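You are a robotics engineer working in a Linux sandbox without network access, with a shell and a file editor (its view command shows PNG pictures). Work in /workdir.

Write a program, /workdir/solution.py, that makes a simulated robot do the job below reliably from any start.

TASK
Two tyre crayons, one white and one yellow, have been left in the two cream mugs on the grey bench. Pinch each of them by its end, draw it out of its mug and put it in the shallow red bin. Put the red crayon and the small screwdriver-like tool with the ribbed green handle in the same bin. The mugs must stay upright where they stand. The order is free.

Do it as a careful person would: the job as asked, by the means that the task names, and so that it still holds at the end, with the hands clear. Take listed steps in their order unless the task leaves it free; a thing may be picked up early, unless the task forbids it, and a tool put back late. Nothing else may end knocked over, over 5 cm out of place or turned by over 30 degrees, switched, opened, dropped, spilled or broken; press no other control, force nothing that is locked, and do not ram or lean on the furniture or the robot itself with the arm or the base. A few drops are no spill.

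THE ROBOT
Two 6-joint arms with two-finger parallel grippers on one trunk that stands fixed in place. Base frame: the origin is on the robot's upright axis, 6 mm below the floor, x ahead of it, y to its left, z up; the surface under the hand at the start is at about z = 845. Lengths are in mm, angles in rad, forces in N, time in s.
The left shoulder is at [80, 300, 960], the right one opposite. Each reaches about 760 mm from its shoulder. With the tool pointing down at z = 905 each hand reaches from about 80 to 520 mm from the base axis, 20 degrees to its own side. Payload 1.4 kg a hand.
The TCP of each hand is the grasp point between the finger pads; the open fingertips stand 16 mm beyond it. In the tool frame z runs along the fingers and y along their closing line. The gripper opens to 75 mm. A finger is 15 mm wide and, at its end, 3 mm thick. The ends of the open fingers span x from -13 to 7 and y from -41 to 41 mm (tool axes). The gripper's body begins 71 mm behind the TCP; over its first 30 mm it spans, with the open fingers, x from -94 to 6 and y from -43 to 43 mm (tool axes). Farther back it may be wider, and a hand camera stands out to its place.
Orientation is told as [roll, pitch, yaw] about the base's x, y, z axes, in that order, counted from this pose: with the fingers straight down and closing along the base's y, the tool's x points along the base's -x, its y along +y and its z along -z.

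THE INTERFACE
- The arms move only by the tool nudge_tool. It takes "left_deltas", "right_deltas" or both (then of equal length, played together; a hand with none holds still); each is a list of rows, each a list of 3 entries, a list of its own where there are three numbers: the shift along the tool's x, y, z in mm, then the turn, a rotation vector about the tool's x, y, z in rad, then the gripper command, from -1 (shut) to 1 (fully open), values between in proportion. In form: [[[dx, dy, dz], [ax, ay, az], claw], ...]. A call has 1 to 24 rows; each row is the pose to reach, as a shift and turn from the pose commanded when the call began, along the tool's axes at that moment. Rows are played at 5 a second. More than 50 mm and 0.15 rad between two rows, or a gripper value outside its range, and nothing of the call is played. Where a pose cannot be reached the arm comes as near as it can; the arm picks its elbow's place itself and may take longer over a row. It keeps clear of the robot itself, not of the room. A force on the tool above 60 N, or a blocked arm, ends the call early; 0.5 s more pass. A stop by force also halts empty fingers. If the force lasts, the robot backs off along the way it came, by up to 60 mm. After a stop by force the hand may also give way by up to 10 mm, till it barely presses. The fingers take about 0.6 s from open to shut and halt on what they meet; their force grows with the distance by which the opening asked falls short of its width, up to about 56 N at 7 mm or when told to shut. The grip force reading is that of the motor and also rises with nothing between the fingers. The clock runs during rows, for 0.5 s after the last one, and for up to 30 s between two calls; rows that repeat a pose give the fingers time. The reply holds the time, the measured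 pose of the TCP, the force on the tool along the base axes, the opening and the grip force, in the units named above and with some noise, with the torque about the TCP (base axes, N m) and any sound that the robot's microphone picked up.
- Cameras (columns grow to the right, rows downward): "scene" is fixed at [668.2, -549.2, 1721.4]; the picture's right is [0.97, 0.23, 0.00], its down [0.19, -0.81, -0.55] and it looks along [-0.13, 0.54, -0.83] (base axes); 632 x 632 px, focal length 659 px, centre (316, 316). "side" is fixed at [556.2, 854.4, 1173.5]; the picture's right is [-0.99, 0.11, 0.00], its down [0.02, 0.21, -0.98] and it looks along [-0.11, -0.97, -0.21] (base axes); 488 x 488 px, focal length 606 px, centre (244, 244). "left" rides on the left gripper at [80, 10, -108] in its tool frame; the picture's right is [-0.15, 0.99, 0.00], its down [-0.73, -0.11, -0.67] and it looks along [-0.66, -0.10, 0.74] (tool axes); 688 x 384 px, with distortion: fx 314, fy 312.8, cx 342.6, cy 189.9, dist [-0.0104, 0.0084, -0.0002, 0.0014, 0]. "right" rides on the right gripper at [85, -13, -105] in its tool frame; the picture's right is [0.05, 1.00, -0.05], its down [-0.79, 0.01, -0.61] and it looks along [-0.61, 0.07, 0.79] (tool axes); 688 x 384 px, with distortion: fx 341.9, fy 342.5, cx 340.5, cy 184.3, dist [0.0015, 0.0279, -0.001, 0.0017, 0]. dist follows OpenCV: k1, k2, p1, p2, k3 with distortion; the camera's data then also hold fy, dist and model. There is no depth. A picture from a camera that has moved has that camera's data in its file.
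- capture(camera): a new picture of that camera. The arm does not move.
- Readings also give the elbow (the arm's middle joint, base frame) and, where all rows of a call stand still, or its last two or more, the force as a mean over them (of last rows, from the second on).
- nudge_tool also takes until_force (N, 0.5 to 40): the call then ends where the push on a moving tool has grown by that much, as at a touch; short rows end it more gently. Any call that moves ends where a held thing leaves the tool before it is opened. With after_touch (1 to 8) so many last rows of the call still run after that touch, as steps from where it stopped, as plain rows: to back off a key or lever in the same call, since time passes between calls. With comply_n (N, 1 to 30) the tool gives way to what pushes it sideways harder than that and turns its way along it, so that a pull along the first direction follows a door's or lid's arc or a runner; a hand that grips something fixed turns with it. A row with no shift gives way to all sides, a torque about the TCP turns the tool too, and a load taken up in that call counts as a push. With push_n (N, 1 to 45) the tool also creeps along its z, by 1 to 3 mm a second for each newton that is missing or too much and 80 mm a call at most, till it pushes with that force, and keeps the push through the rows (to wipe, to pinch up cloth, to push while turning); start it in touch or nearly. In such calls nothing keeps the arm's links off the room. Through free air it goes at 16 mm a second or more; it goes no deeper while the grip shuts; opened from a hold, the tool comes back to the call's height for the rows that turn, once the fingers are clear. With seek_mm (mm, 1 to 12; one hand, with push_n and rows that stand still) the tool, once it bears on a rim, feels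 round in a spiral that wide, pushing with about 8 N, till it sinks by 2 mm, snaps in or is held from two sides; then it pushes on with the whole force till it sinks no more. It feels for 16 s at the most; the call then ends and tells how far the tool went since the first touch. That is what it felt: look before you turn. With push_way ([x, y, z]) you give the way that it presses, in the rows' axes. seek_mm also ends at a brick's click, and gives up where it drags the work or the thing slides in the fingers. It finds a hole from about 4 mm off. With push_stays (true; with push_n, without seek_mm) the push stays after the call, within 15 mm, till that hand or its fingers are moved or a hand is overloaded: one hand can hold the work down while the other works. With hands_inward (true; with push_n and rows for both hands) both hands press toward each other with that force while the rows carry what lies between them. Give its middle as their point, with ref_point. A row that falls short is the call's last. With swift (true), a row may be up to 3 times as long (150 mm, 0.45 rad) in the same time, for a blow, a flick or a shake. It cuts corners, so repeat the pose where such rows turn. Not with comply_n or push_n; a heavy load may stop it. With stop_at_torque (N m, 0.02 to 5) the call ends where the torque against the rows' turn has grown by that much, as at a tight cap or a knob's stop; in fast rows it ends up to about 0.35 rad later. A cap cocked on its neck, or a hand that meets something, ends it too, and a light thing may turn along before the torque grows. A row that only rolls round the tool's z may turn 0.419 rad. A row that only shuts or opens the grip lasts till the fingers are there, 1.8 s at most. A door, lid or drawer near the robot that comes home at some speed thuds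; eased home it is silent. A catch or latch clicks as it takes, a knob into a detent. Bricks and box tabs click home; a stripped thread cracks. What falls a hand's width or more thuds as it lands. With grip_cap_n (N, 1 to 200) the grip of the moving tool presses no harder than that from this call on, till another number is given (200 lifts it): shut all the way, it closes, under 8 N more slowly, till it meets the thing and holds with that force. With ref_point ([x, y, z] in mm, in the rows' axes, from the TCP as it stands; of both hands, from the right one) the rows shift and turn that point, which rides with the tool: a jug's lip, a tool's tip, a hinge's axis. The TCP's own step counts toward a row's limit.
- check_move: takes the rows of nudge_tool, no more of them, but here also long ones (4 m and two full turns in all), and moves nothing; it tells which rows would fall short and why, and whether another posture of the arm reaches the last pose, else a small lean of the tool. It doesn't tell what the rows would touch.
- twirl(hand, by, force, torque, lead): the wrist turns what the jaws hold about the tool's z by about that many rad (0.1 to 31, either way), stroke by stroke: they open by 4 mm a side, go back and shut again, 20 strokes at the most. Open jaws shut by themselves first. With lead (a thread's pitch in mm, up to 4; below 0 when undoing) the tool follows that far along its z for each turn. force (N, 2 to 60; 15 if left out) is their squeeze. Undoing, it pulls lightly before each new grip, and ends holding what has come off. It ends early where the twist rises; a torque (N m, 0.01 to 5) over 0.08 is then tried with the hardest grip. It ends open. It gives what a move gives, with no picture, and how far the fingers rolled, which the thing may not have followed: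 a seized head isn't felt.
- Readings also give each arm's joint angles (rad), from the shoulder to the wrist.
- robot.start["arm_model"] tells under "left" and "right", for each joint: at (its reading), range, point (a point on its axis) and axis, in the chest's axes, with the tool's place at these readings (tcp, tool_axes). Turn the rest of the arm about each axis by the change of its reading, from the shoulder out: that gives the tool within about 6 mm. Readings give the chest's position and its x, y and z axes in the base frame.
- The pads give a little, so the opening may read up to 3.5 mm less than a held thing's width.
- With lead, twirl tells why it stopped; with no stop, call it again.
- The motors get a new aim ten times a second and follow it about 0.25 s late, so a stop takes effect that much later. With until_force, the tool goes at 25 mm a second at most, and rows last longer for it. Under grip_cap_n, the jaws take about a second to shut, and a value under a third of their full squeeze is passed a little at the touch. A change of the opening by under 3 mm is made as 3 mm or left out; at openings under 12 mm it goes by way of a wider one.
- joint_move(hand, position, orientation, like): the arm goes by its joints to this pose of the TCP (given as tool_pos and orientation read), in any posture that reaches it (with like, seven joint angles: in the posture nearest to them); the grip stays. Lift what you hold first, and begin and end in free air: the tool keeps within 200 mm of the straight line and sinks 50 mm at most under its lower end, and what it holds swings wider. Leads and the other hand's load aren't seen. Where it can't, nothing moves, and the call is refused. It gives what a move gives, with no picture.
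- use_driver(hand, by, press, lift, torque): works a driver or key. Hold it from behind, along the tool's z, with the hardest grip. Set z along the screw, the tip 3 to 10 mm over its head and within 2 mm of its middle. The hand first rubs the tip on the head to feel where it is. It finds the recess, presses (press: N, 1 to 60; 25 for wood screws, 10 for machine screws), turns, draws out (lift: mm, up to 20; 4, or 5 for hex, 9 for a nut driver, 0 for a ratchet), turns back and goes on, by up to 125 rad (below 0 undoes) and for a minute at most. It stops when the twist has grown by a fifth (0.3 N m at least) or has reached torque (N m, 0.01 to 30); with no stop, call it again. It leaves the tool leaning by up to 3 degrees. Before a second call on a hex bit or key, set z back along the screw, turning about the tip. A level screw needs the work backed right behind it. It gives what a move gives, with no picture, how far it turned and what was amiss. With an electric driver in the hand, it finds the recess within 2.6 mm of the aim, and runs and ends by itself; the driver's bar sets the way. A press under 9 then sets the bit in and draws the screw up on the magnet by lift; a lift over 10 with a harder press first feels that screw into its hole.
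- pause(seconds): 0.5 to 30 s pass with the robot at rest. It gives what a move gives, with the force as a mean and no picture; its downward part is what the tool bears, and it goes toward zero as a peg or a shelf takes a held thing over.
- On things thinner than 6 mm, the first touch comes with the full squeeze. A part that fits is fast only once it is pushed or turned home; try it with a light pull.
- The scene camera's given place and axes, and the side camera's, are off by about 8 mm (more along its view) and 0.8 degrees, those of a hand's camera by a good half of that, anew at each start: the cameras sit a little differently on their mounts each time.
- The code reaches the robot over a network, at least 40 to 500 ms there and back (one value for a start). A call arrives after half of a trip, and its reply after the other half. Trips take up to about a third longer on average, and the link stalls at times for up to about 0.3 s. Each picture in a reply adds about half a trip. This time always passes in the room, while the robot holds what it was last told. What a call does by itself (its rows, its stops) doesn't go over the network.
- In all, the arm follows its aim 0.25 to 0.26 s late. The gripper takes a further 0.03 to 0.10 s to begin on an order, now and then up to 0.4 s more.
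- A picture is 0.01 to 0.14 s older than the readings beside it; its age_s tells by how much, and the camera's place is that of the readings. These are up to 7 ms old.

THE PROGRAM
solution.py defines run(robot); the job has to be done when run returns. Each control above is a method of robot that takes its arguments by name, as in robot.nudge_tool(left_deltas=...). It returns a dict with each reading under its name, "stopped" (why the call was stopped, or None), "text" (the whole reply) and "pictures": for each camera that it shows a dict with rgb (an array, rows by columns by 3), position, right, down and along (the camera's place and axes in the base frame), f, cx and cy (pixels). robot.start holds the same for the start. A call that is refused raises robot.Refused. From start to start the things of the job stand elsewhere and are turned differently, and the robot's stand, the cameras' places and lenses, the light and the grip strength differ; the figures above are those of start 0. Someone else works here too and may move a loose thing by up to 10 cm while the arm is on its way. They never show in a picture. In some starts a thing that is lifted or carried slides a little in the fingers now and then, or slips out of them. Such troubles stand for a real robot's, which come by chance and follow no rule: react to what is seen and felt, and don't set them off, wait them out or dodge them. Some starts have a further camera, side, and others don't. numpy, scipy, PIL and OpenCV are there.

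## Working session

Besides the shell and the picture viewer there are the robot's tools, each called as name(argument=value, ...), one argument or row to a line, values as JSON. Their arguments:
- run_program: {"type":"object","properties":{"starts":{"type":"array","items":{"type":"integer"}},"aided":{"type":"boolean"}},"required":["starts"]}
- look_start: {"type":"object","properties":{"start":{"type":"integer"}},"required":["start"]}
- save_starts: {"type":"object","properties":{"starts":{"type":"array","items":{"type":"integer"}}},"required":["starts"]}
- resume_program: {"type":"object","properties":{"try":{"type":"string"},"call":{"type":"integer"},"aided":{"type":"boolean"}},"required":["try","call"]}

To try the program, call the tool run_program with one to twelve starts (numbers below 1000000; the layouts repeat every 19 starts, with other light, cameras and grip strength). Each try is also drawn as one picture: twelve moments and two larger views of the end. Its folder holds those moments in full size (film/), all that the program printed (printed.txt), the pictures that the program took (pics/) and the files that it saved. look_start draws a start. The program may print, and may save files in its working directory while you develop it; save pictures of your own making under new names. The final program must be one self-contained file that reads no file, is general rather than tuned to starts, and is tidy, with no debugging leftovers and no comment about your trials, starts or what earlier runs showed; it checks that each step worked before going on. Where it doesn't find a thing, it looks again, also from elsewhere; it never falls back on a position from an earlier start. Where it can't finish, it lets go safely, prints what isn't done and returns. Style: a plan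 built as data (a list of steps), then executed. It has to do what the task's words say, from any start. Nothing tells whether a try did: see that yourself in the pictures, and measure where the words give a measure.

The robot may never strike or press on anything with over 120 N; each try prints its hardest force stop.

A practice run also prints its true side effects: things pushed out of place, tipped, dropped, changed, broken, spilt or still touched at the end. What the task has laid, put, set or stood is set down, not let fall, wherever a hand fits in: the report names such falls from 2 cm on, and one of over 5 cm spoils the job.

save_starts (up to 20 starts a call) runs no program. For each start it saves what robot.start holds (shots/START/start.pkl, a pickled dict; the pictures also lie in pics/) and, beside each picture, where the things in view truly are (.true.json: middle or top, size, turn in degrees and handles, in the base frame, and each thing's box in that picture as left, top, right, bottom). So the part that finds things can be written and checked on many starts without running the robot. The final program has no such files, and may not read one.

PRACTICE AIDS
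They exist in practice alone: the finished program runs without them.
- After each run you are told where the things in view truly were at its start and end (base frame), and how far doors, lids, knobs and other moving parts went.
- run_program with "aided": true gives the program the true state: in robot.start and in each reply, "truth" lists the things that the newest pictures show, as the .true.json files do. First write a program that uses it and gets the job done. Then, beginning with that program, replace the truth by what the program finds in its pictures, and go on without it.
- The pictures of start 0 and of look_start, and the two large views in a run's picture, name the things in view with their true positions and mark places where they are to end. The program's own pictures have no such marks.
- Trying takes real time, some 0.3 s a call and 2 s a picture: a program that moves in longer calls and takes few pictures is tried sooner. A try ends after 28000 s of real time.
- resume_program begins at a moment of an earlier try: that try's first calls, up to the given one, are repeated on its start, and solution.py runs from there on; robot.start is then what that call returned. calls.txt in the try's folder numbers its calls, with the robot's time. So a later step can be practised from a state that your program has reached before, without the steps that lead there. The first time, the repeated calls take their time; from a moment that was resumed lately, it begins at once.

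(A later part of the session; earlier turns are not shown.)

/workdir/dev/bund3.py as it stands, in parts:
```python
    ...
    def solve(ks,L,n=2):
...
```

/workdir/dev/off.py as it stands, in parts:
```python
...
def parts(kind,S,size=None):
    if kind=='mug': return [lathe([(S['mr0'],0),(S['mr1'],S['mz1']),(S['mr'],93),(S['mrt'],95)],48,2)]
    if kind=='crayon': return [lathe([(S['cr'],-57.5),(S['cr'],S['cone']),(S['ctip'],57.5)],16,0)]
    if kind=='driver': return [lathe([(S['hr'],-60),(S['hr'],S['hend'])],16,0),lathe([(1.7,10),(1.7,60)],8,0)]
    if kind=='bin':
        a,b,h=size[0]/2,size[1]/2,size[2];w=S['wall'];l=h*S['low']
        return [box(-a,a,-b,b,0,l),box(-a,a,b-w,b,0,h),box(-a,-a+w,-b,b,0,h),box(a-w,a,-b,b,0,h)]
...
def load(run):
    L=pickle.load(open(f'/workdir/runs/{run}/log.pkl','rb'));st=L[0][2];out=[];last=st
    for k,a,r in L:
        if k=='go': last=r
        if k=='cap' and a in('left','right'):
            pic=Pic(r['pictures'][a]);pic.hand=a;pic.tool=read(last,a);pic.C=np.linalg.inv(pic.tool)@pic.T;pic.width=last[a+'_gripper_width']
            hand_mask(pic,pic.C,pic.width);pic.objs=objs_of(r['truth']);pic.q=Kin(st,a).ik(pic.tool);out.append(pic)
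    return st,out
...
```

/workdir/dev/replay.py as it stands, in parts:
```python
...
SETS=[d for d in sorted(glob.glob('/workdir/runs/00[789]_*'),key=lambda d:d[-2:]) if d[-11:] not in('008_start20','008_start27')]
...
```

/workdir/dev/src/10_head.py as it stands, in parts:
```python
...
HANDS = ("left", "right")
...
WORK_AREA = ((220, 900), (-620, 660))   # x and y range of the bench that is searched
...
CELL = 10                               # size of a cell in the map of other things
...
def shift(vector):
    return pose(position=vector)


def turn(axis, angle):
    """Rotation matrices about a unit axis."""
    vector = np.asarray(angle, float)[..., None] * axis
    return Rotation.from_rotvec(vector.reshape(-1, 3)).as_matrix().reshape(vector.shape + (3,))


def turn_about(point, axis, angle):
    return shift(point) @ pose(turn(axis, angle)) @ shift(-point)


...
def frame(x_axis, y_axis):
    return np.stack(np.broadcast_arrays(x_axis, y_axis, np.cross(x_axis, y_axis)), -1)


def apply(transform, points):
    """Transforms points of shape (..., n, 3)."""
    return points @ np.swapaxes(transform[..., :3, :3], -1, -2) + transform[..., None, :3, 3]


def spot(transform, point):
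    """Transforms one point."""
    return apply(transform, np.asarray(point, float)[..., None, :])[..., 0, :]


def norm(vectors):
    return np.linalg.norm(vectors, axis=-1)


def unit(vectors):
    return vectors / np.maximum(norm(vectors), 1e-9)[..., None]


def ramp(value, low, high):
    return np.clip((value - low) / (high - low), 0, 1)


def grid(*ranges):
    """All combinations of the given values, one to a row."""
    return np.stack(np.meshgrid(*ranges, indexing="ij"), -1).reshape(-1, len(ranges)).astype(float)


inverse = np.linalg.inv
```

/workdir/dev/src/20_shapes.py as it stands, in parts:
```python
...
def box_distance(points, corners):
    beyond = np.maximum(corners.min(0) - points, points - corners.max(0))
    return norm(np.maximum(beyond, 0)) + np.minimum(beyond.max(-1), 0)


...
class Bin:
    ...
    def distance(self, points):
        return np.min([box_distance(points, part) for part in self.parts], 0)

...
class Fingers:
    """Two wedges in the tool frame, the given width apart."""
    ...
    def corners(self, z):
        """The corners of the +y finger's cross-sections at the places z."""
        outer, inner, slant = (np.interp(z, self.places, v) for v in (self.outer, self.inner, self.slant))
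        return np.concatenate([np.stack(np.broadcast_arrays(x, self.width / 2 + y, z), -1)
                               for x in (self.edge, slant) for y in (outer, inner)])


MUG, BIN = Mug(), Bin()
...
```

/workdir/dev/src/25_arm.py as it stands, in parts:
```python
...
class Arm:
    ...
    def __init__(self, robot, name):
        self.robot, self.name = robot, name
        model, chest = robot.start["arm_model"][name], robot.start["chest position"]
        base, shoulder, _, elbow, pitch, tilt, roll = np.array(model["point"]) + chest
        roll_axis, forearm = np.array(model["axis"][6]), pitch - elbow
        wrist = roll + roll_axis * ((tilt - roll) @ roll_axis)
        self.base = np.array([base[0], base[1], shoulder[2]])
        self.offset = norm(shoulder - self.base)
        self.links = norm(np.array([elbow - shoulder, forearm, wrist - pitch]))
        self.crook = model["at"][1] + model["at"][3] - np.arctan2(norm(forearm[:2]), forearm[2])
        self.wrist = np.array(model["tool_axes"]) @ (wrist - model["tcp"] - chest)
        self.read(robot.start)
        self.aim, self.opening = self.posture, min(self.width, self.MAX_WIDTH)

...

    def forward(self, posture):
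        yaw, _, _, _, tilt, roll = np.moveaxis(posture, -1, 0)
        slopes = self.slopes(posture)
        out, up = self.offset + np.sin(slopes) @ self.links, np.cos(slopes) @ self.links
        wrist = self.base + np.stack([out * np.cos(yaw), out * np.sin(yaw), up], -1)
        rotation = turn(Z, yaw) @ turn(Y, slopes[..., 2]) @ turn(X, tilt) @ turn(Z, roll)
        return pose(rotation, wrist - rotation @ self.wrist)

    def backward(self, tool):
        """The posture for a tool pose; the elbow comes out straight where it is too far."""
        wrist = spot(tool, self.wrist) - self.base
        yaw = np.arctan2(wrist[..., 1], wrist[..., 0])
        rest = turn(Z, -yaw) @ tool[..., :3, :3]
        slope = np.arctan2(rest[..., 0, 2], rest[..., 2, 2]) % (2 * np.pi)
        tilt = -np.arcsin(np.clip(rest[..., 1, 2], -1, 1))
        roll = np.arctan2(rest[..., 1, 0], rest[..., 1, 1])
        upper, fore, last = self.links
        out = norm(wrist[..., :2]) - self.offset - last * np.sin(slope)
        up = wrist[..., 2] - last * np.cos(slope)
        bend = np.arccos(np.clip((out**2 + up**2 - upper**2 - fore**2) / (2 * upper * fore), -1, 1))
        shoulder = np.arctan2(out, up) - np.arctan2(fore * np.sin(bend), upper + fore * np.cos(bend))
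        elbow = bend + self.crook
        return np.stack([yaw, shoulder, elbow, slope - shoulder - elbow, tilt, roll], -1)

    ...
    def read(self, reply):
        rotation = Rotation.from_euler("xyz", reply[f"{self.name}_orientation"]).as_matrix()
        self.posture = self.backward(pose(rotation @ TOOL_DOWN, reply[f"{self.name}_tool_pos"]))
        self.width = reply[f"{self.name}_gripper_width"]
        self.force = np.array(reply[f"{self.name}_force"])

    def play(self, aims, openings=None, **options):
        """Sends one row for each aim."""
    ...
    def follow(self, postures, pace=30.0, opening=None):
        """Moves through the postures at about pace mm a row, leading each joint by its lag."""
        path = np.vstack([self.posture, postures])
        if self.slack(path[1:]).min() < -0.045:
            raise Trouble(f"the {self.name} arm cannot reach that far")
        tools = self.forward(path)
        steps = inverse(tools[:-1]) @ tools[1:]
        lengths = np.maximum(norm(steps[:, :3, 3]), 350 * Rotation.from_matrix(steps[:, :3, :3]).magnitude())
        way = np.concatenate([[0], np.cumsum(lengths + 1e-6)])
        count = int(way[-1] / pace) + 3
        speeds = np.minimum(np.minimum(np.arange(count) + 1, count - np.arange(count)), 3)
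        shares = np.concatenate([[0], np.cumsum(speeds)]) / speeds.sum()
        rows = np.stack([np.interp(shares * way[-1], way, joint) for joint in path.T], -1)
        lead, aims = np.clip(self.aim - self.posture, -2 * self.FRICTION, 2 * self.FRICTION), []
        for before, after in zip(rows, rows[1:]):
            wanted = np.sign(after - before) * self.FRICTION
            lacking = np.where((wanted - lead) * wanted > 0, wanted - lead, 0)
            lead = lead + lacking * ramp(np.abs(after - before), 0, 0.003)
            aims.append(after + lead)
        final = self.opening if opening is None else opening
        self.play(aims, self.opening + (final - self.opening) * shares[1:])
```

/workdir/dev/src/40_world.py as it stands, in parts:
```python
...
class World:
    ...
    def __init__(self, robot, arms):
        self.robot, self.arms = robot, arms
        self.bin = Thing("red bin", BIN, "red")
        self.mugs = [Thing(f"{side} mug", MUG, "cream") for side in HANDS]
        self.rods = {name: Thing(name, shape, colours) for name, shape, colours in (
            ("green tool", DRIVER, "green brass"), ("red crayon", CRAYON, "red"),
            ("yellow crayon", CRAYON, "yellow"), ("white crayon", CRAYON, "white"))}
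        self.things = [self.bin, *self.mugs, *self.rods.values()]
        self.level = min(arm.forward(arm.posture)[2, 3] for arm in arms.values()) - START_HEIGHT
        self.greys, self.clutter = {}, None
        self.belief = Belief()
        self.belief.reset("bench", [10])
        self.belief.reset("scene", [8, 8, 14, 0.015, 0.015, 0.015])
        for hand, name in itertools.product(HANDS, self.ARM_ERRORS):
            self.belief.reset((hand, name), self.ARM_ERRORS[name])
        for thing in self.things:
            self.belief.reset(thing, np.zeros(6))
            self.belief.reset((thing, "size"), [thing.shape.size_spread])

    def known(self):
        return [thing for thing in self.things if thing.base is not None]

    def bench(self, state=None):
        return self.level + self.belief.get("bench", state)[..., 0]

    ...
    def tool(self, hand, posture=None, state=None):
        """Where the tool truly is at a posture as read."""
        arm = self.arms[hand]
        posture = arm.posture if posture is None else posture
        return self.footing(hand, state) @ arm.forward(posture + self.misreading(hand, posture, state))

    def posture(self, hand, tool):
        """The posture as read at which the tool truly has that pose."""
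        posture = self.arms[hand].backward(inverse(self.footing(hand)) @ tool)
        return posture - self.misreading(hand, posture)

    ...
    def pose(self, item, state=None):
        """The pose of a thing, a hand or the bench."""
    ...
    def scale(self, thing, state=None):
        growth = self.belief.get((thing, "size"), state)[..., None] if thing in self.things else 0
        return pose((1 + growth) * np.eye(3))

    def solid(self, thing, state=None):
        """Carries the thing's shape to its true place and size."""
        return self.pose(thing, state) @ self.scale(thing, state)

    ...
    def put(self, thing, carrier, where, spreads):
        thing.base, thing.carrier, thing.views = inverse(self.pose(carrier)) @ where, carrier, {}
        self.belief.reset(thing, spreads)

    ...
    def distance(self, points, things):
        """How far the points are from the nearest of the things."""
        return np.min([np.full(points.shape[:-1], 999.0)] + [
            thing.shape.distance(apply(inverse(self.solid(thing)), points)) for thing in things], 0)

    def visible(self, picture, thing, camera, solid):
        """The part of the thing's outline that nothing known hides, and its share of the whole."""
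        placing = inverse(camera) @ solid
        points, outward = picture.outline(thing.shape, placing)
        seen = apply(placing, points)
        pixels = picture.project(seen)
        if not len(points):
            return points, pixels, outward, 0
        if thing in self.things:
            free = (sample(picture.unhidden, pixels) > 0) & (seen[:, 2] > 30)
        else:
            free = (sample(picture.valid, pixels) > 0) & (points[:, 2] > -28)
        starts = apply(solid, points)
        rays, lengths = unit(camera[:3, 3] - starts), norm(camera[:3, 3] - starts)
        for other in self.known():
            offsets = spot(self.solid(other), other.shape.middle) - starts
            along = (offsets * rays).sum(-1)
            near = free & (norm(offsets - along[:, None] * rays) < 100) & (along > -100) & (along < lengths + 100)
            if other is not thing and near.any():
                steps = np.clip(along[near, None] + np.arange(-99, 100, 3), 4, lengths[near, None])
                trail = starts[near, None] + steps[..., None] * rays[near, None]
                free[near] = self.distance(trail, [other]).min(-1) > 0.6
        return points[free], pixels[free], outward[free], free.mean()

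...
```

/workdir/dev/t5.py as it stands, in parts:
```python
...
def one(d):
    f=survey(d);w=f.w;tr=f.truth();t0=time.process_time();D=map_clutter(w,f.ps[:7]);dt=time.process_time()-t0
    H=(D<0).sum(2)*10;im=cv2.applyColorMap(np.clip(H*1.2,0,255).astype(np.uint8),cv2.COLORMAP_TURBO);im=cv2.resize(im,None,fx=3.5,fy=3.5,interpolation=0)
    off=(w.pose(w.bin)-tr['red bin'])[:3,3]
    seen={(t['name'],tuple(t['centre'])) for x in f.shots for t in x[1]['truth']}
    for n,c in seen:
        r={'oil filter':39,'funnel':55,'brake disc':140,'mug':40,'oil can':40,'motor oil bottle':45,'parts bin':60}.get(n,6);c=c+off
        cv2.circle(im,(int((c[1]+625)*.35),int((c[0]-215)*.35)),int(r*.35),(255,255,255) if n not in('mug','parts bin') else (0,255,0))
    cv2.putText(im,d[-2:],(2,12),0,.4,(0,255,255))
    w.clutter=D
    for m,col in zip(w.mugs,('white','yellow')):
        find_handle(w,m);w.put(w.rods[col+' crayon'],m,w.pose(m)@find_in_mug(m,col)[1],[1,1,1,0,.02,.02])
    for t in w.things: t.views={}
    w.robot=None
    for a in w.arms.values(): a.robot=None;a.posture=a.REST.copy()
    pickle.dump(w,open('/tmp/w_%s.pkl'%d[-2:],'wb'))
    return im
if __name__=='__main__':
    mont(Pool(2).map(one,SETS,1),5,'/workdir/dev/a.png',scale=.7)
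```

View /workdir/dev/a.png

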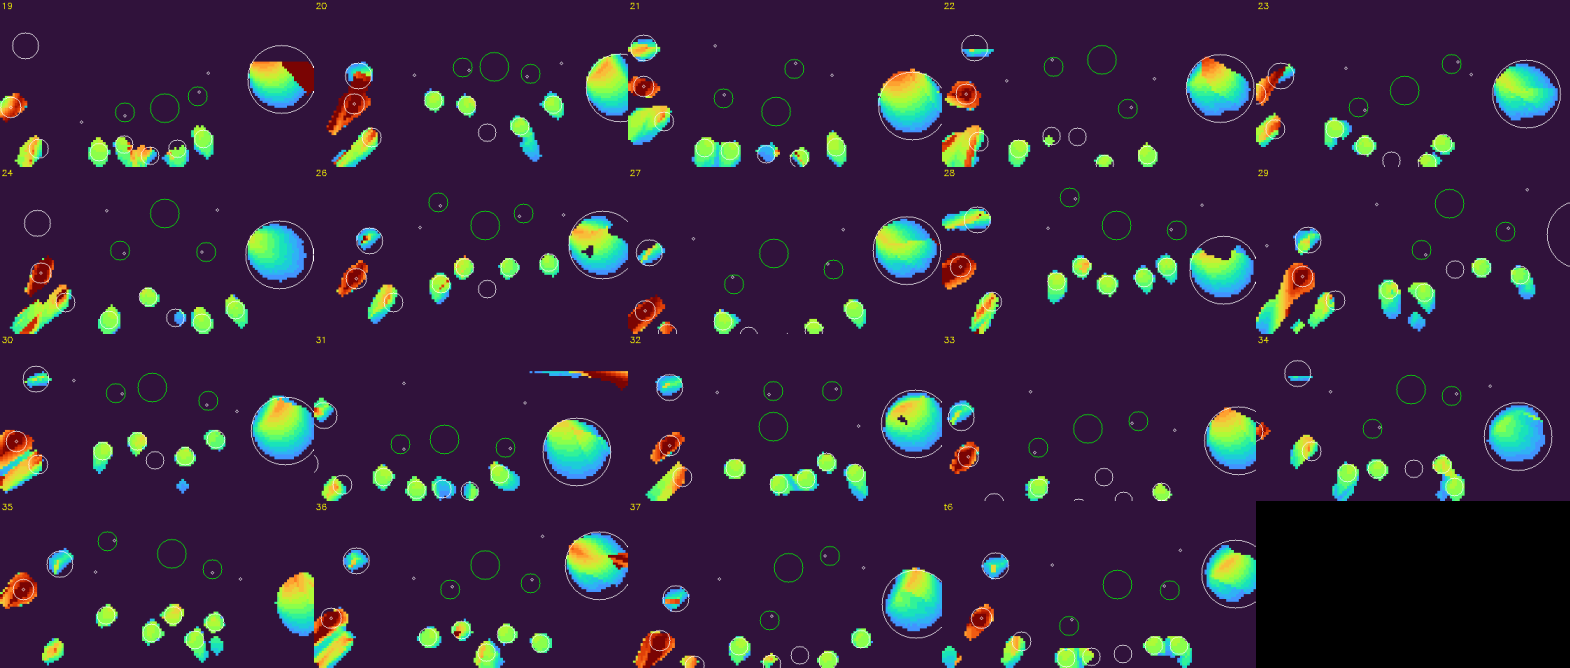

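```bash
cd /workdir && python3 - <<'E'
s=open('dev/src/10_head.py').read()
s=s.replace("    return np.linalg.norm(vectors, axis=-1)",'    return np.sqrt(np.einsum("...i,...i", vectors, vectors))')
s=s.replace('''def grid(''','''def lack(value, wanted):
    return np.maximum(wanted - value, 0)


def grid(''')
open('dev/src/10_head.py','w').write(s)
s=open('dev/src/20_shapes.py').read()
s=s.replace("for part in self.parts], 0)","for part in self.parts[1:]], 0)")
s=s.replace('''    beyond = np.maximum(corners.min(0) - points, points - corners.max(0))
    return norm(np.maximum(beyond, 0)) + np.minimum(beyond.max(-1), 0)''','''    beyond = np.maximum(corners.min(0) - points, points - corners.max(0))
    x, y, z = np.moveaxis(beyond, -1, 0)
    return norm(np.maximum(beyond, 0)) + np.minimum(np.maximum(np.maximum(x, y), z), 0)''')
open('dev/src/20_shapes.py','w').write(s)
s=open('dev/src/40_world.py').read()
i=s.index('        """How far the points are from');j=s.index('    def visible')
s=s[:i]+'''        """How far the points are from the nearest of the things, up to 70 mm."""
        result = np.full(points.shape[:-1], 70.0)
        for thing in things:
            near = norm(points - self.middle(thing)) < 150
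            distances = thing.shape.distance(apply(inverse(self.solid(thing)), points[near]))
            result[near] = np.minimum(result[near], distances)
        return result

'''+s[j:]
open('dev/src/40_world.py','w').write(s)
s=open('dev/src/25_arm.py').read()
i=s.index('    def forward');j=s.index('    def backward')
s=s[:i]+'''    def joints(self, posture):
        """The places of the elbow and of the two wrist joints."""
        slopes, yaw = self.slopes(posture), posture[..., :1]
        out = self.offset + np.cumsum(np.sin(slopes) * self.links, -1)
        up = np.cumsum(np.cos(slopes) * self.links, -1)
        return self.base + np.stack([out * np.cos(yaw), out * np.sin(yaw), up], -1)

    def forward(self, posture):
        yaw, shoulder, elbow, pitch, tilt, roll = np.moveaxis(posture, -1, 0)
        rotation = turn(Z, yaw) @ turn(Y, shoulder + elbow + pitch) @ turn(X, tilt) @ turn(Z, roll)
        return pose(rotation, self.joints(posture)[..., 2, :] - rotation @ self.wrist)

'''+s[j:]
s=s.replace('''        self.aim, self.opening = self.posture, min''','''        self.camera = spot(inverse(self.forward(self.posture)), robot.start["pictures"][name]["position"])
        self.aim, self.opening = self.posture, min''')
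s=s.replace('''        final = self.opening if opening is None else opening
        self.play(aims, self.opening + (final - self.opening) * shares[1:])
''','''        self.play(aims, opening)

    def settle(self, posture, tolerance=1.0):
        """Works off what friction has left of the way there, mainly with the light wrist joints."""
        goal, ease = self.forward(posture)[:3, 3], np.array([0.3, 0.35, 0.5, 1, 1, 0])
        for _ in range(5):
            places = self.forward(self.posture + 1e-3 * ease * np.eye(7, 6, -1))[:, :3, 3]
            error, slopes = goal - places[0], (places[1:] - places[0]) / 1e-3
            print("   settle", error.round(1))  #DEV
            if norm(error) < tolerance:
                break
            change = ease * (slopes @ np.linalg.solve(slopes.T @ slopes + 50**2 * np.eye(3), error))
            self.play([self.aim + change])
        return norm(goal - self.forward(self.posture)[:3, 3])
''')
open('dev/src/25_arm.py','w').write(s)
E
cat > dev/src/60_plan.py <<'E'
# ------------------------------------------------------------------------ choosing poses

def minimise(cost, *bounds):
    """About the lowest cost within the bounds and its parameters, by narrowing trials."""
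    random, (low, high) = np.random.default_rng(0), np.transpose(bounds)
    trials = random.uniform(low, high, (800 * len(bounds), len(bounds)))
    for spread in (0.1, 0.07, 0.05, 0.035, 0.025, 0.015, 0.01):
        best = trials[np.argsort(cost(trials))[:int(6 + 300 * spread)]]
        near = random.choice(best, 400) + random.normal(0, spread, (400, len(bounds))) * (high - low)
        trials = np.vstack([best, np.clip(near, low, high)])
    costs = cost(trials)
    return costs.min(), trials[costs.argmin()]


def hand_balls(arm, width):
    """Centres and radii of balls that cover fingers, gripper body and camera, in the tool frame."""
    finger = Fingers(width).corners(np.array([16.0, 12, 7, 2, -4, -10, -17, -24, -32, -41, -50, -62]))
    fingers = np.vstack([finger, finger * [1, -1, 1]])
    groups = [(fingers, 0.08 * (16 - fingers[:, 2])),
              (grid([-8, -44, -80], [-44, -15, 15, 44], [-76]), 20),
              (grid([-44], [0], [-115, -170]), 40),
              (np.linspace(arm.camera, [0, 0, -135], 4), 25)]
    return (np.vstack([centres for centres, _ in groups]),
            np.concatenate([np.broadcast_to(radii, len(centres)) for centres, radii in groups]))


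def arm_balls(world, hand, postures, width):
    """The same for hand and forearm at the given postures, in the base frame."""
    arm = world.arms[hand]
    centres, radii = hand_balls(arm, width)
    forearm = np.linspace(X, Y, 5) @ arm.joints(postures)
    return (np.concatenate([apply(world.tool(hand, postures), centres), forearm], -2),
            np.append(radii, [55] * 5))


def clutter_gaps(world, centres):
    if world.clutter is None:
        return np.full(centres.shape[:-1], 99.0)
    cells = np.round((centres - [WORK_AREA[0][0], WORK_AREA[1][0], world.bench()]) / CELL).astype(int)
    inside = np.clip(cells, 0, np.array(world.clutter.shape) - 1)
    return world.clutter[tuple(np.moveaxis(inside, -1, 0))] + CELL * norm(cells - inside)


def awkwardness(world, hand, tools, width, rod, floor=0.0, worth=True):
    """The cost of tool poses for being near the joints' limits or near anything but the rod."""
    postures = world.posture(hand, tools)
    slack = world.arms[hand].slack(postures)
    worth = worth & (slack > -0.15)
    costs = 15 * lack(slack, 0.15) + 1500 * lack(slack, 0.01) + 400 * ~worth
    if worth.any():
        centres, radii = arm_balls(world, hand, postures[worth], width)
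        others = [thing for thing in world.known() if thing is not rod]
        gap = (world.distance(centres, others) - radii).min(1)
        height = (centres[..., 2] - radii).min(1) - world.bench() - floor
        costs[worth] += (np.minimum(lack(gap, 5)**2 + 6 * lack(height, 2.5)**2, 300) + 0.25 * lack(gap, 12)
                         + 0.3 * lack((clutter_gaps(world, centres) - radii).min(1), 15))
    return costs


def way_up(world, hand, tool, lift, pivot=None):
    """Tool poses along a lift, pitched up about the pivot no more than the arm's reach needs."""
    arm = world.arms[hand]
    pivot = tool[:3, 3] if pivot is None else pivot
    axis, angles = unit(np.cross(tool[:3, 3] - arm.base, Z)), np.linspace(-0.5, 1.5, 101)
    slack = arm.slack(world.posture(hand, shift(lift) @ turn_about(pivot, axis, angles) @ tool))
    angle, shares = angles[np.argmin(lack(slack, 0.05) + 0.01 * np.abs(angles))], np.linspace(0, 1, 9)
    return shift(shares[:, None] * lift) @ turn_about(pivot, axis, shares * angle) @ tool


def way_across(world, hand, goal):
    """Postures from the present one to the goal, rising on the way as far as needed."""
    arm, other = world.arms[hand], world.arms[HANDS[hand == "left"]]
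    shares = np.linspace(0, 1, 25)[1:, None]
    hump = np.sin(np.pi * shares).clip(0)**0.6 * [0, -1, 0, 0, 0, 0]
    rises = np.arange(0, 0.6, 0.05)
    ways = arm.posture + (goal - arm.posture) * (3 - 2 * shares) * shares**2 + rises[:, None, None] * hump
    centres, radii = arm_balls(world, hand, ways, arm.width)
    for thing in world.known():
        if thing.carrier == hand:
            beads, sizes = thing.shape.beads()
            held = apply(world.tool(hand, ways) @ inverse(world.tool(hand)) @ world.pose(thing), beads)
            centres, radii = np.concatenate([centres, held], -2), np.append(radii, sizes)
    parked = apply(other.forward(other.posture), grid([-20], [0], [-30, -100, -170]))
    gaps = np.min([world.distance(centres, [thing for thing in world.known() if thing.carrier != hand]),
                   centres[..., 2] - world.bench(), clutter_gaps(world, centres),
                   norm(centres[..., None, :] - parked).min(-1) - 70], 0)
    costs = (lack((gaps - radii).min(-1), 25)**2).mean(1) + 30 * rises + 1e4 * lack(arm.slack(ways).min(1), -0.03)
    return ways[costs.argmin()]


@dataclass
class Pinch:
    cost: float
    hand: str
    grip: np.ndarray    # the tool's pose in the rod's frame
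    cover: float        # how long a piece of the rod's thick part lies between the pads


def pad_weights(shape, in_hand):
    """Places along a rod, and how well each lies between the pads."""
    places = np.arange(0.5, shape.length)
    x, _, z = np.moveaxis(apply(in_hand, places[:, None] * X), -1, 0)
    inset = np.min([Fingers.edge - x, Fingers.places[-1] - z, z + 9,
                    0.73 * (x - np.interp(z, Fingers.places, Fingers.slant))], 0)
    return places, ramp(inset, -1, 4)


def choose_pinch(world, rod, hands, width):
    """The best way to pinch the rod where it is: by its end in a mug, or else near its middle."""
    shape, where, standing = rod.shape, world.pose(rod), rod.carrier in world.mugs
    middle = 0.55 * shape.body

    def grips(trials):
        place, spin, slant, depth = np.moveaxis(trials, -1, 0)
        rotation = turn(X, spin) @ turn(Y, -np.pi / 2 - slant)
        return pose(rotation, place[..., None] * X) @ shift(-depth[..., None] * Z + X)

    def covers(grip):
        places, weights = pad_weights(shape, inverse(grip))
        return weights @ (places < shape.body), weights @ (places >= shape.body)

    def cost(trials):
        tools, (thick, thin) = where @ grips(trials), covers(grips(trials))
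        place, _, slant, depth = trials.T
        if standing:
            costs = 1.5 * lack(thick + 0.3 * thin, 20) + 12 * np.abs(slant - 1.1)
        else:
            costs = 0.02 * (place - middle)**2 + 2.5 * lack(-depth, -9) + 4 * (slant - np.pi / 2)**2
        costs = costs + 15 * tools[:, 2, 1]**2 + 200 * lack(-tools[:, 2, 2], 0.2)
        return costs + awkwardness(world, hand, tools, width, rod, worth=tools[:, 2, 2] < 0)

    bounds = ([(80, 112), (-3.5, 3.5), (-0.3, 1.5), (2, 12)] if standing else
              [(middle - 30, middle + 25), (-3.5, 3.5), (0.5, 2.65), (6, 15)])
    options = []
    for hand in hands:
        value, best = minimise(cost, *bounds)
        options.append(Pinch(value, hand, grips(best), covers(grips(best))[0]))
        options[-1].p = best  #DEV
    return min(options, key=lambda option: option.cost)


@dataclass
class Laying:
    cost: float
    tools: np.ndarray   # tool poses in the bin's frame, from the first touch to letting go
    rod: np.ndarray     # the rod's pose there when it is let go
    swing: float        # how far the rod turns between the pads meanwhile


def choose_laying(world, rod, hand, in_hand):
    """The best way to lay the rod flat in the bin: one end touches, then the other follows."""
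    shape, where = rod.shape, world.pose(world.bin)
    in_hand = pose(frame(in_hand[:3, 0], unit(Y - in_hand[:3, 0] * in_hand[1, 0])), in_hand[:3, 3])
    places, weights = pad_weights(shape, in_hand)
    pinched = X * np.average(places, weights=weights + 1e-9)
    upside_down = np.pi * (in_hand[2, 2] > 0)
    beads, radii = shape.beads()
    laid = [thing for thing in world.known() if thing.carrier is world.bin]

    def poses(trials, share):
        x, y, yaw, bank, pitch, kept, height = np.moveaxis(trials, -1, 0)
        slope = np.clip(pitch, -kept, kept)
        final = pose(turn(Z, yaw) @ turn(Y, slope) @ turn(X, bank + upside_down)) @ shift(-shape.length / 2 * X)
        lowest = (apply(final, beads)[..., 2] - radii).min(-1)
        final = shift(np.stack([x, y, BIN.floor + height - lowest], -1)) @ final
        foot, swing = np.where((pitch > 0)[..., None], beads[-1], beads[0]), (pitch - slope) * np.cos(upside_down)
        first, now = (final @ turn_about(foot, Y, angle) for angle in (swing, (1 - share) * swing))
        return shift(spot(now - first, pinched)) @ first @ inverse(in_hand), now, np.abs(swing), norm(foot - pinched)

    def cost(trials):
        first, (last, final, swing, lever) = poses(trials, 0)[0], poses(trials, 1)
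        points = apply(final, beads)
        room = (BIN.room(apply(inverse(world.scale(world.bin)), points)) - radii).min(1)
        apart = (world.distance(apply(where, points), laid) - radii).min(1)
        fall = spot(final, 1.1 * shape.middle)[:, 2] - BIN.floor - shape.rest
        costs = (0.5 * fall + 0.2 * lack(-fall, -8)**2 + 0.6 * lack(room, 8)**2 + 2 * lack(apart, 2.5)**2
                 + (3 * (swing > 0) + 14 * swing) * (1 + lack(lever, 28)) + 3 * trials[:, 3]**2
                 + 0.08 * (BIN.width - points[..., 1].min(1)) + 300 * lack(-last[:, 2, 2], 0.25))
        worth = costs < np.percentile(costs, 30) + 60
        return costs + np.maximum(
            awkwardness(world, hand, where @ first, 2 * shape.rest, rod, BIN.floor, worth),
            awkwardness(world, hand, where @ last, 2 * shape.rest + RELEASE, rod, BIN.floor, worth))

    value, best = minimise(cost, (-25, 25), (-38, 38), (-2.2, 4.1), (-0.95, 0.95), (-1, 1), (0.05, 0.3), (0, 16))
    tools, rods, swing, _ = poses(best, np.linspace(0, 1, 9))
    result = Laying(value, tools, rods[-1], swing)
    result.p = best  #DEV
    return result


E
sed -i 's/^CELL = 10 .*/&\nRELEASE = 8.0                           # how far the fingers open to let a thing go/' dev/src/10_head.py
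cat > dev/t6.py <<'E'
from replay import *
from multiprocessing import Pool
def gap(w,h,T,wd,rod):
    c,r=arm_balls(w,h,w.posture(h,T),wd);return (w.distance(c,[t for t in w.known() if t is not rod])-r).min()
def one(d):
    w=pickle.load(open('/tmp/w_%s.pkl'%d[-2:],'rb'));o=[]
    for n in('white crayon','yellow crayon','green tool','red crayon'):
        rod=w.rods[n];t0=time.process_time();wd=2*rod.shape.rest+11
        g=choose_pinch(w,rod,HANDS,wd);T=w.pose(rod)@g.grip;t1=time.process_time()
        s='%s %s %s c%3.0f cov%3.0f s%4.0f b%4.0f d%3.0f bank%3.0f tilt%3.0f gap%3.0f lean%3.0f'%(d[-2:],n[0],g.hand[0],g.cost,g.cover,g.p[0],g.p[2]*57,g.p[3],57*np.arcsin(abs(T[2,1])),57*np.arccos(-T[2,2]),gap(w,g.hand,T,wd,rod),57*np.arccos(w.pose(rod)[2,0]))
        l=choose_laying(w,rod,g.hand,inverse(g.grip));B=w.pose(w.bin)
        s+=' | c%3.0f xy%4.0f%4.0f yaw%4.0f bank%4.0f sw%3.0f fall%3.0f gap%3.0f %.0f+%.0fs'%(l.cost,*l.p[:2],l.p[2]*57,l.p[3]*57,l.swing*57,spot(l.rod,rod.shape.middle*1.1)[2]-3-rod.shape.rest,gap(w,g.hand,B@l.tools[-1],wd-3,rod),t1-t0,time.process_time()-t1)
        c=spot(l.rod,rod.shape.middle);w.put(rod,w.bin,B@pose(turn(Z,l.p[2]),[c[0],c[1],3+rod.shape.rest])@shift(-rod.shape.middle),w.FREE);o.append(s)
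    return '\n'.join(o)
if __name__=='__main__': print('\n'.join(Pool(2).map(one,SETS,1)))
E
python3 dev/t5.py && python3 dev/t6.py
```

```text
19 w l c  3 cov 16 s  90 b  59 d  7 bank  0 tilt 59 gap  5 lean  0 | c 38 xy  11  -2 yaw 229 bank  40 sw  0 fall 15 gap  3 0+0s
19 y r c 38 cov  0 s 112 b  63 d 12 bank 31 tilt 78 gap  3 lean 33 | c 45 xy  13  -3 yaw 151 bank -44 sw 14 fall 17 gap  3 0+0s
19 g r c316 cov 34 s  39 b  53 d  9 bank 75 tilt 78 gap 12 lean 90 | c 68 xy  -9 -16 yaw -24 bank  42 sw 40 fall 21 gap  4 0+0s
19 r l c  8 cov 22 s  56 b  56 d 12 bank  0 tilt 34 gap 12 lean 90 | c 76 xy  -4  -1 yaw 223 bank  27 sw 20 fall 21 gap  3 0+0s
20 w l c  2 cov 16 s  90 b  62 d  5 bank  0 tilt 62 gap  5 lean  0 | c 17 xy   6  21 yaw 191 bank -11 sw 18 fall 10 gap 11 0+0s
20 y r c  2 cov 16 s  90 b  63 d  5 bank  0 tilt 63 gap  6 lean  0 | c 35 xy   0 -18 yaw 170 bank  25 sw 45 fall 13 gap  5 0+0s
20 g r c  0 cov 13 s  34 b  98 d  9 bank  0 tilt  8 gap 15 lean 90 | c 26 xy   2  -1 yaw 181 bank  11 sw  0 fall 15 gap  3 0+0s
20 r l c  7 cov 11 s  51 b  98 d 11 bank  0 tilt  8 gap 13 lean 90 | c 32 xy  -5  26 yaw 179 bank  -5 sw  0 fall 18 gap  5 0+0s
21 w l c 21 cov  3 s 102 b  61 d  9 bank  3 tilt 76 gap  4 lean 15 | c 31 xy -12   5 yaw -31 bank  44 sw 30 fall 13 gap  6 0+0s
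21 y l c 25 cov  1 s 106 b  57 d 10 bank  3 tilt 78 gap  5 lean 21 | c 36 xy  -5  29 yaw 185 bank -39 sw  0 fall 12 gap  1 0+0s
21 g l c 47 cov  4 s  62 b  59 d 15 bank 19 tilt 35 gap 15 lean 90 | c 27 xy   1 -26 yaw 178 bank -33 sw  0 fall 15 gap  6 0+0s
21 r l c318 cov 32 s  54 b  53 d  7 bank 75 tilt 78 gap 15 lean 90 | c 73 xy   2  17 yaw 178 bank -51 sw 21 fall 22 gap  2 0+0s
22 w l c 37 cov  0 s 112 b  63 d 12 bank 32 tilt 67 gap  3 lean 32 | c 19 xy -12   2 yaw -28 bank  -2 sw 20 fall  7 gap  5 0+0s
22 y l c 22 cov  2 s 104 b  59 d 10 bank  1 tilt 78 gap  5 lean 18 | c 24 xy   7   8 yaw 171 bank  19 sw 24 fall 12 gap  7 0+0s
22 g r c  1 cov 13 s  43 b 100 d  9 bank  0 tilt 10 gap 15 lean 90 | c 13 xy  -2 -28 yaw  -2 bank -13 sw  0 fall  9 gap  5 0+0s
22 r l c 36 cov  6 s  79 b  66 d 15 bank 11 tilt 26 gap  4 lean 90 | c 19 xy   3  23 yaw 184 bank   8 sw 13 fall 12 gap  5 0+0s
23 w l c 22 cov  2 s 104 b  59 d  9 bank  0 tilt 78 gap  4 lean 18 | c 23 xy   3   9 yaw 205 bank -40 sw 32 fall  9 gap  9 0+0s
23 y r c 27 cov  0 s 107 b  68 d 12 bank  2 tilt 45 gap  5 lean 23 | c 32 xy   5  -7 yaw 170 bank  18 sw 45 fall 13 gap 13 0+0s
23 g l c198 cov  5 s  47 b  89 d 15 bank 42 tilt 42 gap 15 lean 90 | c 31 xy  -2   1 yaw 184 bank   1 sw 29 fall 14 gap  6 0+0s
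23 r r c318 cov 25 s  60 b  61 d  9 bank 46 tilt 53 gap-17 lean 90 | c 59 xy  -6 -28 yaw 173 bank  24 sw 46 fall 17 gap  2 0+0s
24 w l c 18 cov  7 s  99 b  61 d 11 bank  0 tilt 38 gap  4 lean 23 | c 18 xy   5  21 yaw 190 bank -12 sw 32 fall  6 gap 11 0+0s
24 y r c 17 cov  8 s  98 b  61 d 10 bank  0 tilt 40 gap  3 lean 21 | c 21 xy   1 -12 yaw 180 bank   9 sw 21 fall 10 gap  6 0+0s
24 g l c 14 cov  7 s  36 b  76 d 14 bank 17 tilt 22 gap 15 lean 90 | c 17 xy  -5   8 yaw 180 bank   1 sw  0 fall 12 gap  4 0+0s
24 r l c  3 cov 13 s  55 b  90 d 10 bank  0 tilt  1 gap 15 lean 90 | c 24 xy   2 -26 yaw 179 bank -18 sw  0 fall 14 gap  5 0+0s
26 w l c  2 cov 16 s  90 b  62 d  5 bank  0 tilt 62 gap  5 lean  0 | c 17 xy  -6   9 yaw  -1 bank   1 sw 28 fall  7 gap 12 0+0s
26 y r c 15 cov 15 s  80 b  71 d 11 bank  4 tilt 46 gap  3 lean 25 | c 17 xy  -4 -17 yaw  -5 bank  19 sw 12 fall  7 gap  6 0+0s
26 g r c  0 cov 14 s  37 b  89 d  9 bank  0 tilt  0 gap 15 lean 89 | c 28 xy  -1 -27 yaw  -3 bank  13 sw  0 fall 15 gap  5 0+0s
26 r l c 16 cov 13 s  53 b  90 d 10 bank  0 tilt  0 gap 15 lean 90 | c 29 xy  -0  20 yaw   0 bank  -8 sw  0 fall 16 gap  4 0+0s
27 w r c 24 cov  2 s 105 b  59 d 10 bank  2 tilt 78 gap  4 lean 19 | c 20 xy   8  10 yaw 198 bank -17 sw 10 fall 11 gap  5 0+0s
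27 y r c 24 cov  2 s 105 b  55 d 10 bank  3 tilt 74 gap  5 lean 20 | c 25 xy  -6 -22 yaw   2 bank  16 sw 41 fall  9 gap  7 0+0s
27 g r c  0 cov 14 s  37 b  90 d  9 bank  0 tilt  0 gap 15 lean 90 | c 19 xy  -3  30 yaw   8 bank  21 sw  0 fall 13 gap  4 0+0s
27 r l c  7 cov 14 s  54 b  78 d 11 bank  0 tilt 11 gap 15 lean 89 | c 52 xy   6 -18 yaw -10 bank  -5 sw 46 fall 17 gap  4 0+0s
28 w l c 12 cov 16 s  80 b  72 d 10 bank  4 tilt 38 gap  3 lean 35 | c 10 xy  -7  -2 yaw   6 bank  -4 sw  0 fall  9 gap 11 0+0s
28 y r c  2 cov 16 s  90 b  62 d  5 bank  0 tilt 62 gap  6 lean  0 | c 36 xy -10   7 yaw -33 bank  28 sw 29 fall 15 gap  5 0+0s
28 g r c  0 cov 14 s  37 b  89 d  8 bank  0 tilt  1 gap 15 lean 90 | c 31 xy   7 -24 yaw   0 bank  19 sw 16 fall 15 gap  5 0+0s
28 r l c  3 cov 13 s  51 b  90 d 10 bank  0 tilt  0 gap 15 lean 90 | c 26 xy   9  19 yaw  -5 bank  -6 sw  0 fall 16 gap  5 0+0s
29 w l c 25 cov  1 s 105 b  57 d  7 bank  0 tilt 77 gap  5 lean 20 | c 19 xy  -7  19 yaw  -5 bank   3 sw 24 fall  9 gap  5 0+0s
29 y l c 19 cov  6 s  99 b  60 d 11 bank  4 tilt 40 gap  4 lean 21 | c 18 xy  -7  -1 yaw  -6 bank   5 sw 16 fall  9 gap  5 0+0s
29 g r c  0 cov 14 s  38 b  89 d  9 bank  0 tilt  0 gap 15 lean 90 | c 14 xy   1 -19 yaw   2 bank  25 sw  0 fall 10 gap  4 0+0s
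29 r l c316 cov 18 s  61 b  73 d  9 bank 55 tilt 57 gap  3 lean 90 | c 36 xy   6  21 yaw -11 bank  -3 sw  0 fall 17 gap  4 0+0s
30 w l c 12 cov 16 s  80 b  76 d  9 bank  0 tilt 42 gap  4 lean 35 | c 10 xy   8   4 yaw 199 bank -14 sw  0 fall  8 gap 12 0+0s
30 y r c  2 cov 16 s  90 b  60 d  6 bank  0 tilt 60 gap  8 lean  0 | c 24 xy -10  27 yaw 188 bank -10 sw 37 fall 10 gap  4 0+0s
30 g r c  0 cov 14 s  38 b  89 d  9 bank  1 tilt  1 gap 15 lean 90 | c 11 xy  -0 -25 yaw 178 bank   4 sw  0 fall  4 gap  5 0+0s
30 r l c323 cov 27 s  61 b  40 d  6 bank 72 tilt 78 gap  8 lean 90 | c 53 xy -12  19 yaw  21 bank  19 sw 31 fall 18 gap  2 0+0s
31 w l c  2 cov 16 s  90 b  62 d  5 bank  0 tilt 62 gap  5 lean  0 | c 75 xy  18  -2 yaw -43 bank -49 sw  5 fall 12 gap -2 0+0s
31 y r c  2 cov 16 s  90 b  61 d  5 bank  0 tilt 61 gap  5 lean  0 | c 32 xy  -7  10 yaw -12 bank -25 sw 11 fall 15 gap  4 0+0s
31 g r c  0 cov 17 s  38 b  74 d  9 bank  0 tilt 15 gap 15 lean 90 | c 14 xy   2 -29 yaw -10 bank -30 sw  0 fall  8 gap  5 0+0s
31 r r c308 cov 13 s  53 b 103 d  8 bank 46 tilt 47 gap 15 lean 90 | c 45 xy  -8 -11 yaw 164 bank  32 sw  0 fall 19 gap  3 0+0s
32 w l c 23 cov  3 s 104 b  54 d  7 bank  0 tilt 72 gap  4 lean 18 | c 47 xy   5   3 yaw -13 bank -31 sw 17 fall 12 gap  0 0+0s
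32 y l c 24 cov  3 s 102 b  63 d 12 bank  3 tilt 42 gap  4 lean 21 | c 38 xy  -8 -18 yaw -19 bank -30 sw 16 fall 16 gap  4 0+0s
32 g r c  0 cov 14 s  37 b  89 d  8 bank  0 tilt  1 gap 15 lean 90 | c 42 xy  -0 -22 yaw 171 bank  31 sw  0 fall 18 gap  4 0+0s
32 r l c 11 cov  9 s  52 b  97 d 13 bank  7 tilt 10 gap 15 lean 90 | c 39 xy   3  12 yaw 173 bank  10 sw 26 fall 16 gap  4 0+0s
33 w l c 19 cov  6 s  99 b  60 d 11 bank  4 tilt 40 gap  4 lean 21 | c 32 xy  -7  -2 yaw -43 bank -30 sw 21 fall 13 gap  4 0+0s
33 y r c 28 cov  0 s 111 b  63 d 11 bank 15 tilt 46 gap  5 lean 24 | c 24 xy   8   7 yaw 171 bank  25 sw 15 fall 13 gap  5 0+0s
33 g l c312 cov 33 s  38 b  54 d  8 bank 48 tilt 57 gap 15 lean 90 | c 75 xy  24  -3 yaw -41 bank -27 sw 22 fall 20 gap  1 0+0s
33 r l c 12 cov  8 s  55 b  89 d 14 bank 12 tilt 12 gap 15 lean 90 | c 52 xy   4 -22 yaw 184 bank   3 sw 37 fall 18 gap  5 0+0s
34 w r c  1 cov 16 s  90 b  63 d  5 bank  0 tilt 63 gap  6 lean  0 | c 18 xy   5   8 yaw 179 bank   3 sw 26 fall  8 gap  8 0+0s
34 y r c 27 cov  0 s 110 b  63 d 11 bank  1 tilt 37 gap  5 lean 26 | c 20 xy   9 -14 yaw 158 bank  14 sw 11 fall 11 gap  7 0+0s
34 g r c261 cov  5 s  62 b  86 d 15 bank 35 tilt 35 gap 15 lean 90 | c 13 xy -11  19 yaw 193 bank   5 sw  0 fall 10 gap  5 0+0s
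34 r l c 10 cov 16 s  57 b  63 d 12 bank  1 tilt 27 gap 15 lean 90 | c 34 xy -12 -12 yaw  26 bank  20 sw  0 fall 16 gap  5 0+0s
35 w l c 34 cov  8 s  98 b  68 d  6 bank 14 tilt 38 gap  1 lean 35 | c 17 xy  -4  14 yaw  -9 bank   9 sw 16 fall  8 gap  6 0+0s
35 y r c 19 cov  6 s  99 b  63 d 11 bank  4 tilt 40 gap  4 lean 23 | c 23 xy  -0 -15 yaw 183 bank -15 sw 42 fall  7 gap 11 0+0s
35 g r c 55 cov  4 s  62 b  62 d 15 bank 22 tilt 35 gap 15 lean 90 | c 27 xy   0  23 yaw 187 bank -10 sw 34 fall 12 gap  4 0+0s
35 r l c  6 cov 11 s  52 b  95 d 11 bank  1 tilt  5 gap 15 lean 90 | c 26 xy   5 -27 yaw   1 bank  16 sw  0 fall 15 gap  4 0+0s
36 w r c 26 cov  1 s 107 b  55 d  7 bank  0 tilt 78 gap  5 lean 23 | c 29 xy  -5  -3 yaw -44 bank -14 sw 15 fall 13 gap  5 0+0s
36 y r c 15 cov 15 s  80 b  70 d 11 bank  4 tilt 45 gap  3 lean 25 | c 26 xy   0  13 yaw 171 bank  11 sw 28 fall 13 gap  7 0+0s
36 g r c  0 cov 14 s  37 b  89 d  9 bank  0 tilt  1 gap 15 lean 90 | c 31 xy   3 -12 yaw 166 bank  26 sw  0 fall 16 gap  5 0+0s
36 r l c  4 cov 12 s  54 b  89 d 11 bank  1 tilt  1 gap 15 lean 90 | c 37 xy   6  33 yaw 180 bank -26 sw  0 fall 14 gap  1 0+0s
37 w l c  3 cov 16 s  90 b  59 d  7 bank  0 tilt 59 gap  5 lean  0 | c 17 xy   7  19 yaw 180 bank  -1 sw 19 fall  9 gap  6 0+0s
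37 y l c 25 cov  1 s 106 b  56 d  9 bank  1 tilt 78 gap  5 lean 22 | c 23 xy  -5 -15 yaw   1 bank  -8 sw 41 fall  8 gap 10 0+0s
37 g r c  1 cov 14 s  32 b  88 d  9 bank  2 tilt  2 gap 15 lean 90 | c 31 xy  -9  -4 yaw -31 bank  21 sw  0 fall 16 gap  5 0+0s
37 r l c  4 cov 12 s  56 b  90 d 10 bank  0 tilt  0 gap 15 lean 90 | c 39 xy  11 -10 yaw 198 bank   8 sw  0 fall 17 gap  5 0+0s
t6 w l c 21 cov  5 s 101 b  62 d 11 bank 11 tilt 44 gap  4 lean 21 | c 18 xy   8   8 yaw 197 bank -18 sw 21 fall  7 gap  9 0+0s
t6 y l c 25 cov  1 s 105 b  57 d 10 bank  3 tilt 78 gap  4 lean 21 | c 23 xy   7 -11 yaw 194 bank -15 sw 26 fall  9 gap  5 0+0s
t6 g r c  0 cov 14 s  38 b  89 d  9 bank  0 tilt  0 gap 15 lean 90 | c 39 xy  -2 -15 yaw 172 bank -14 sw 27 fall 16 gap  5 0+0s
t6 r l c315 cov 32 s  60 b  49 d  9 bank 57 tilt 66 gap 12 lean 90 | c 39 xy  -8  30 yaw  -3 bank  31 sw  7 fall 17 gap  3 0+0s
```

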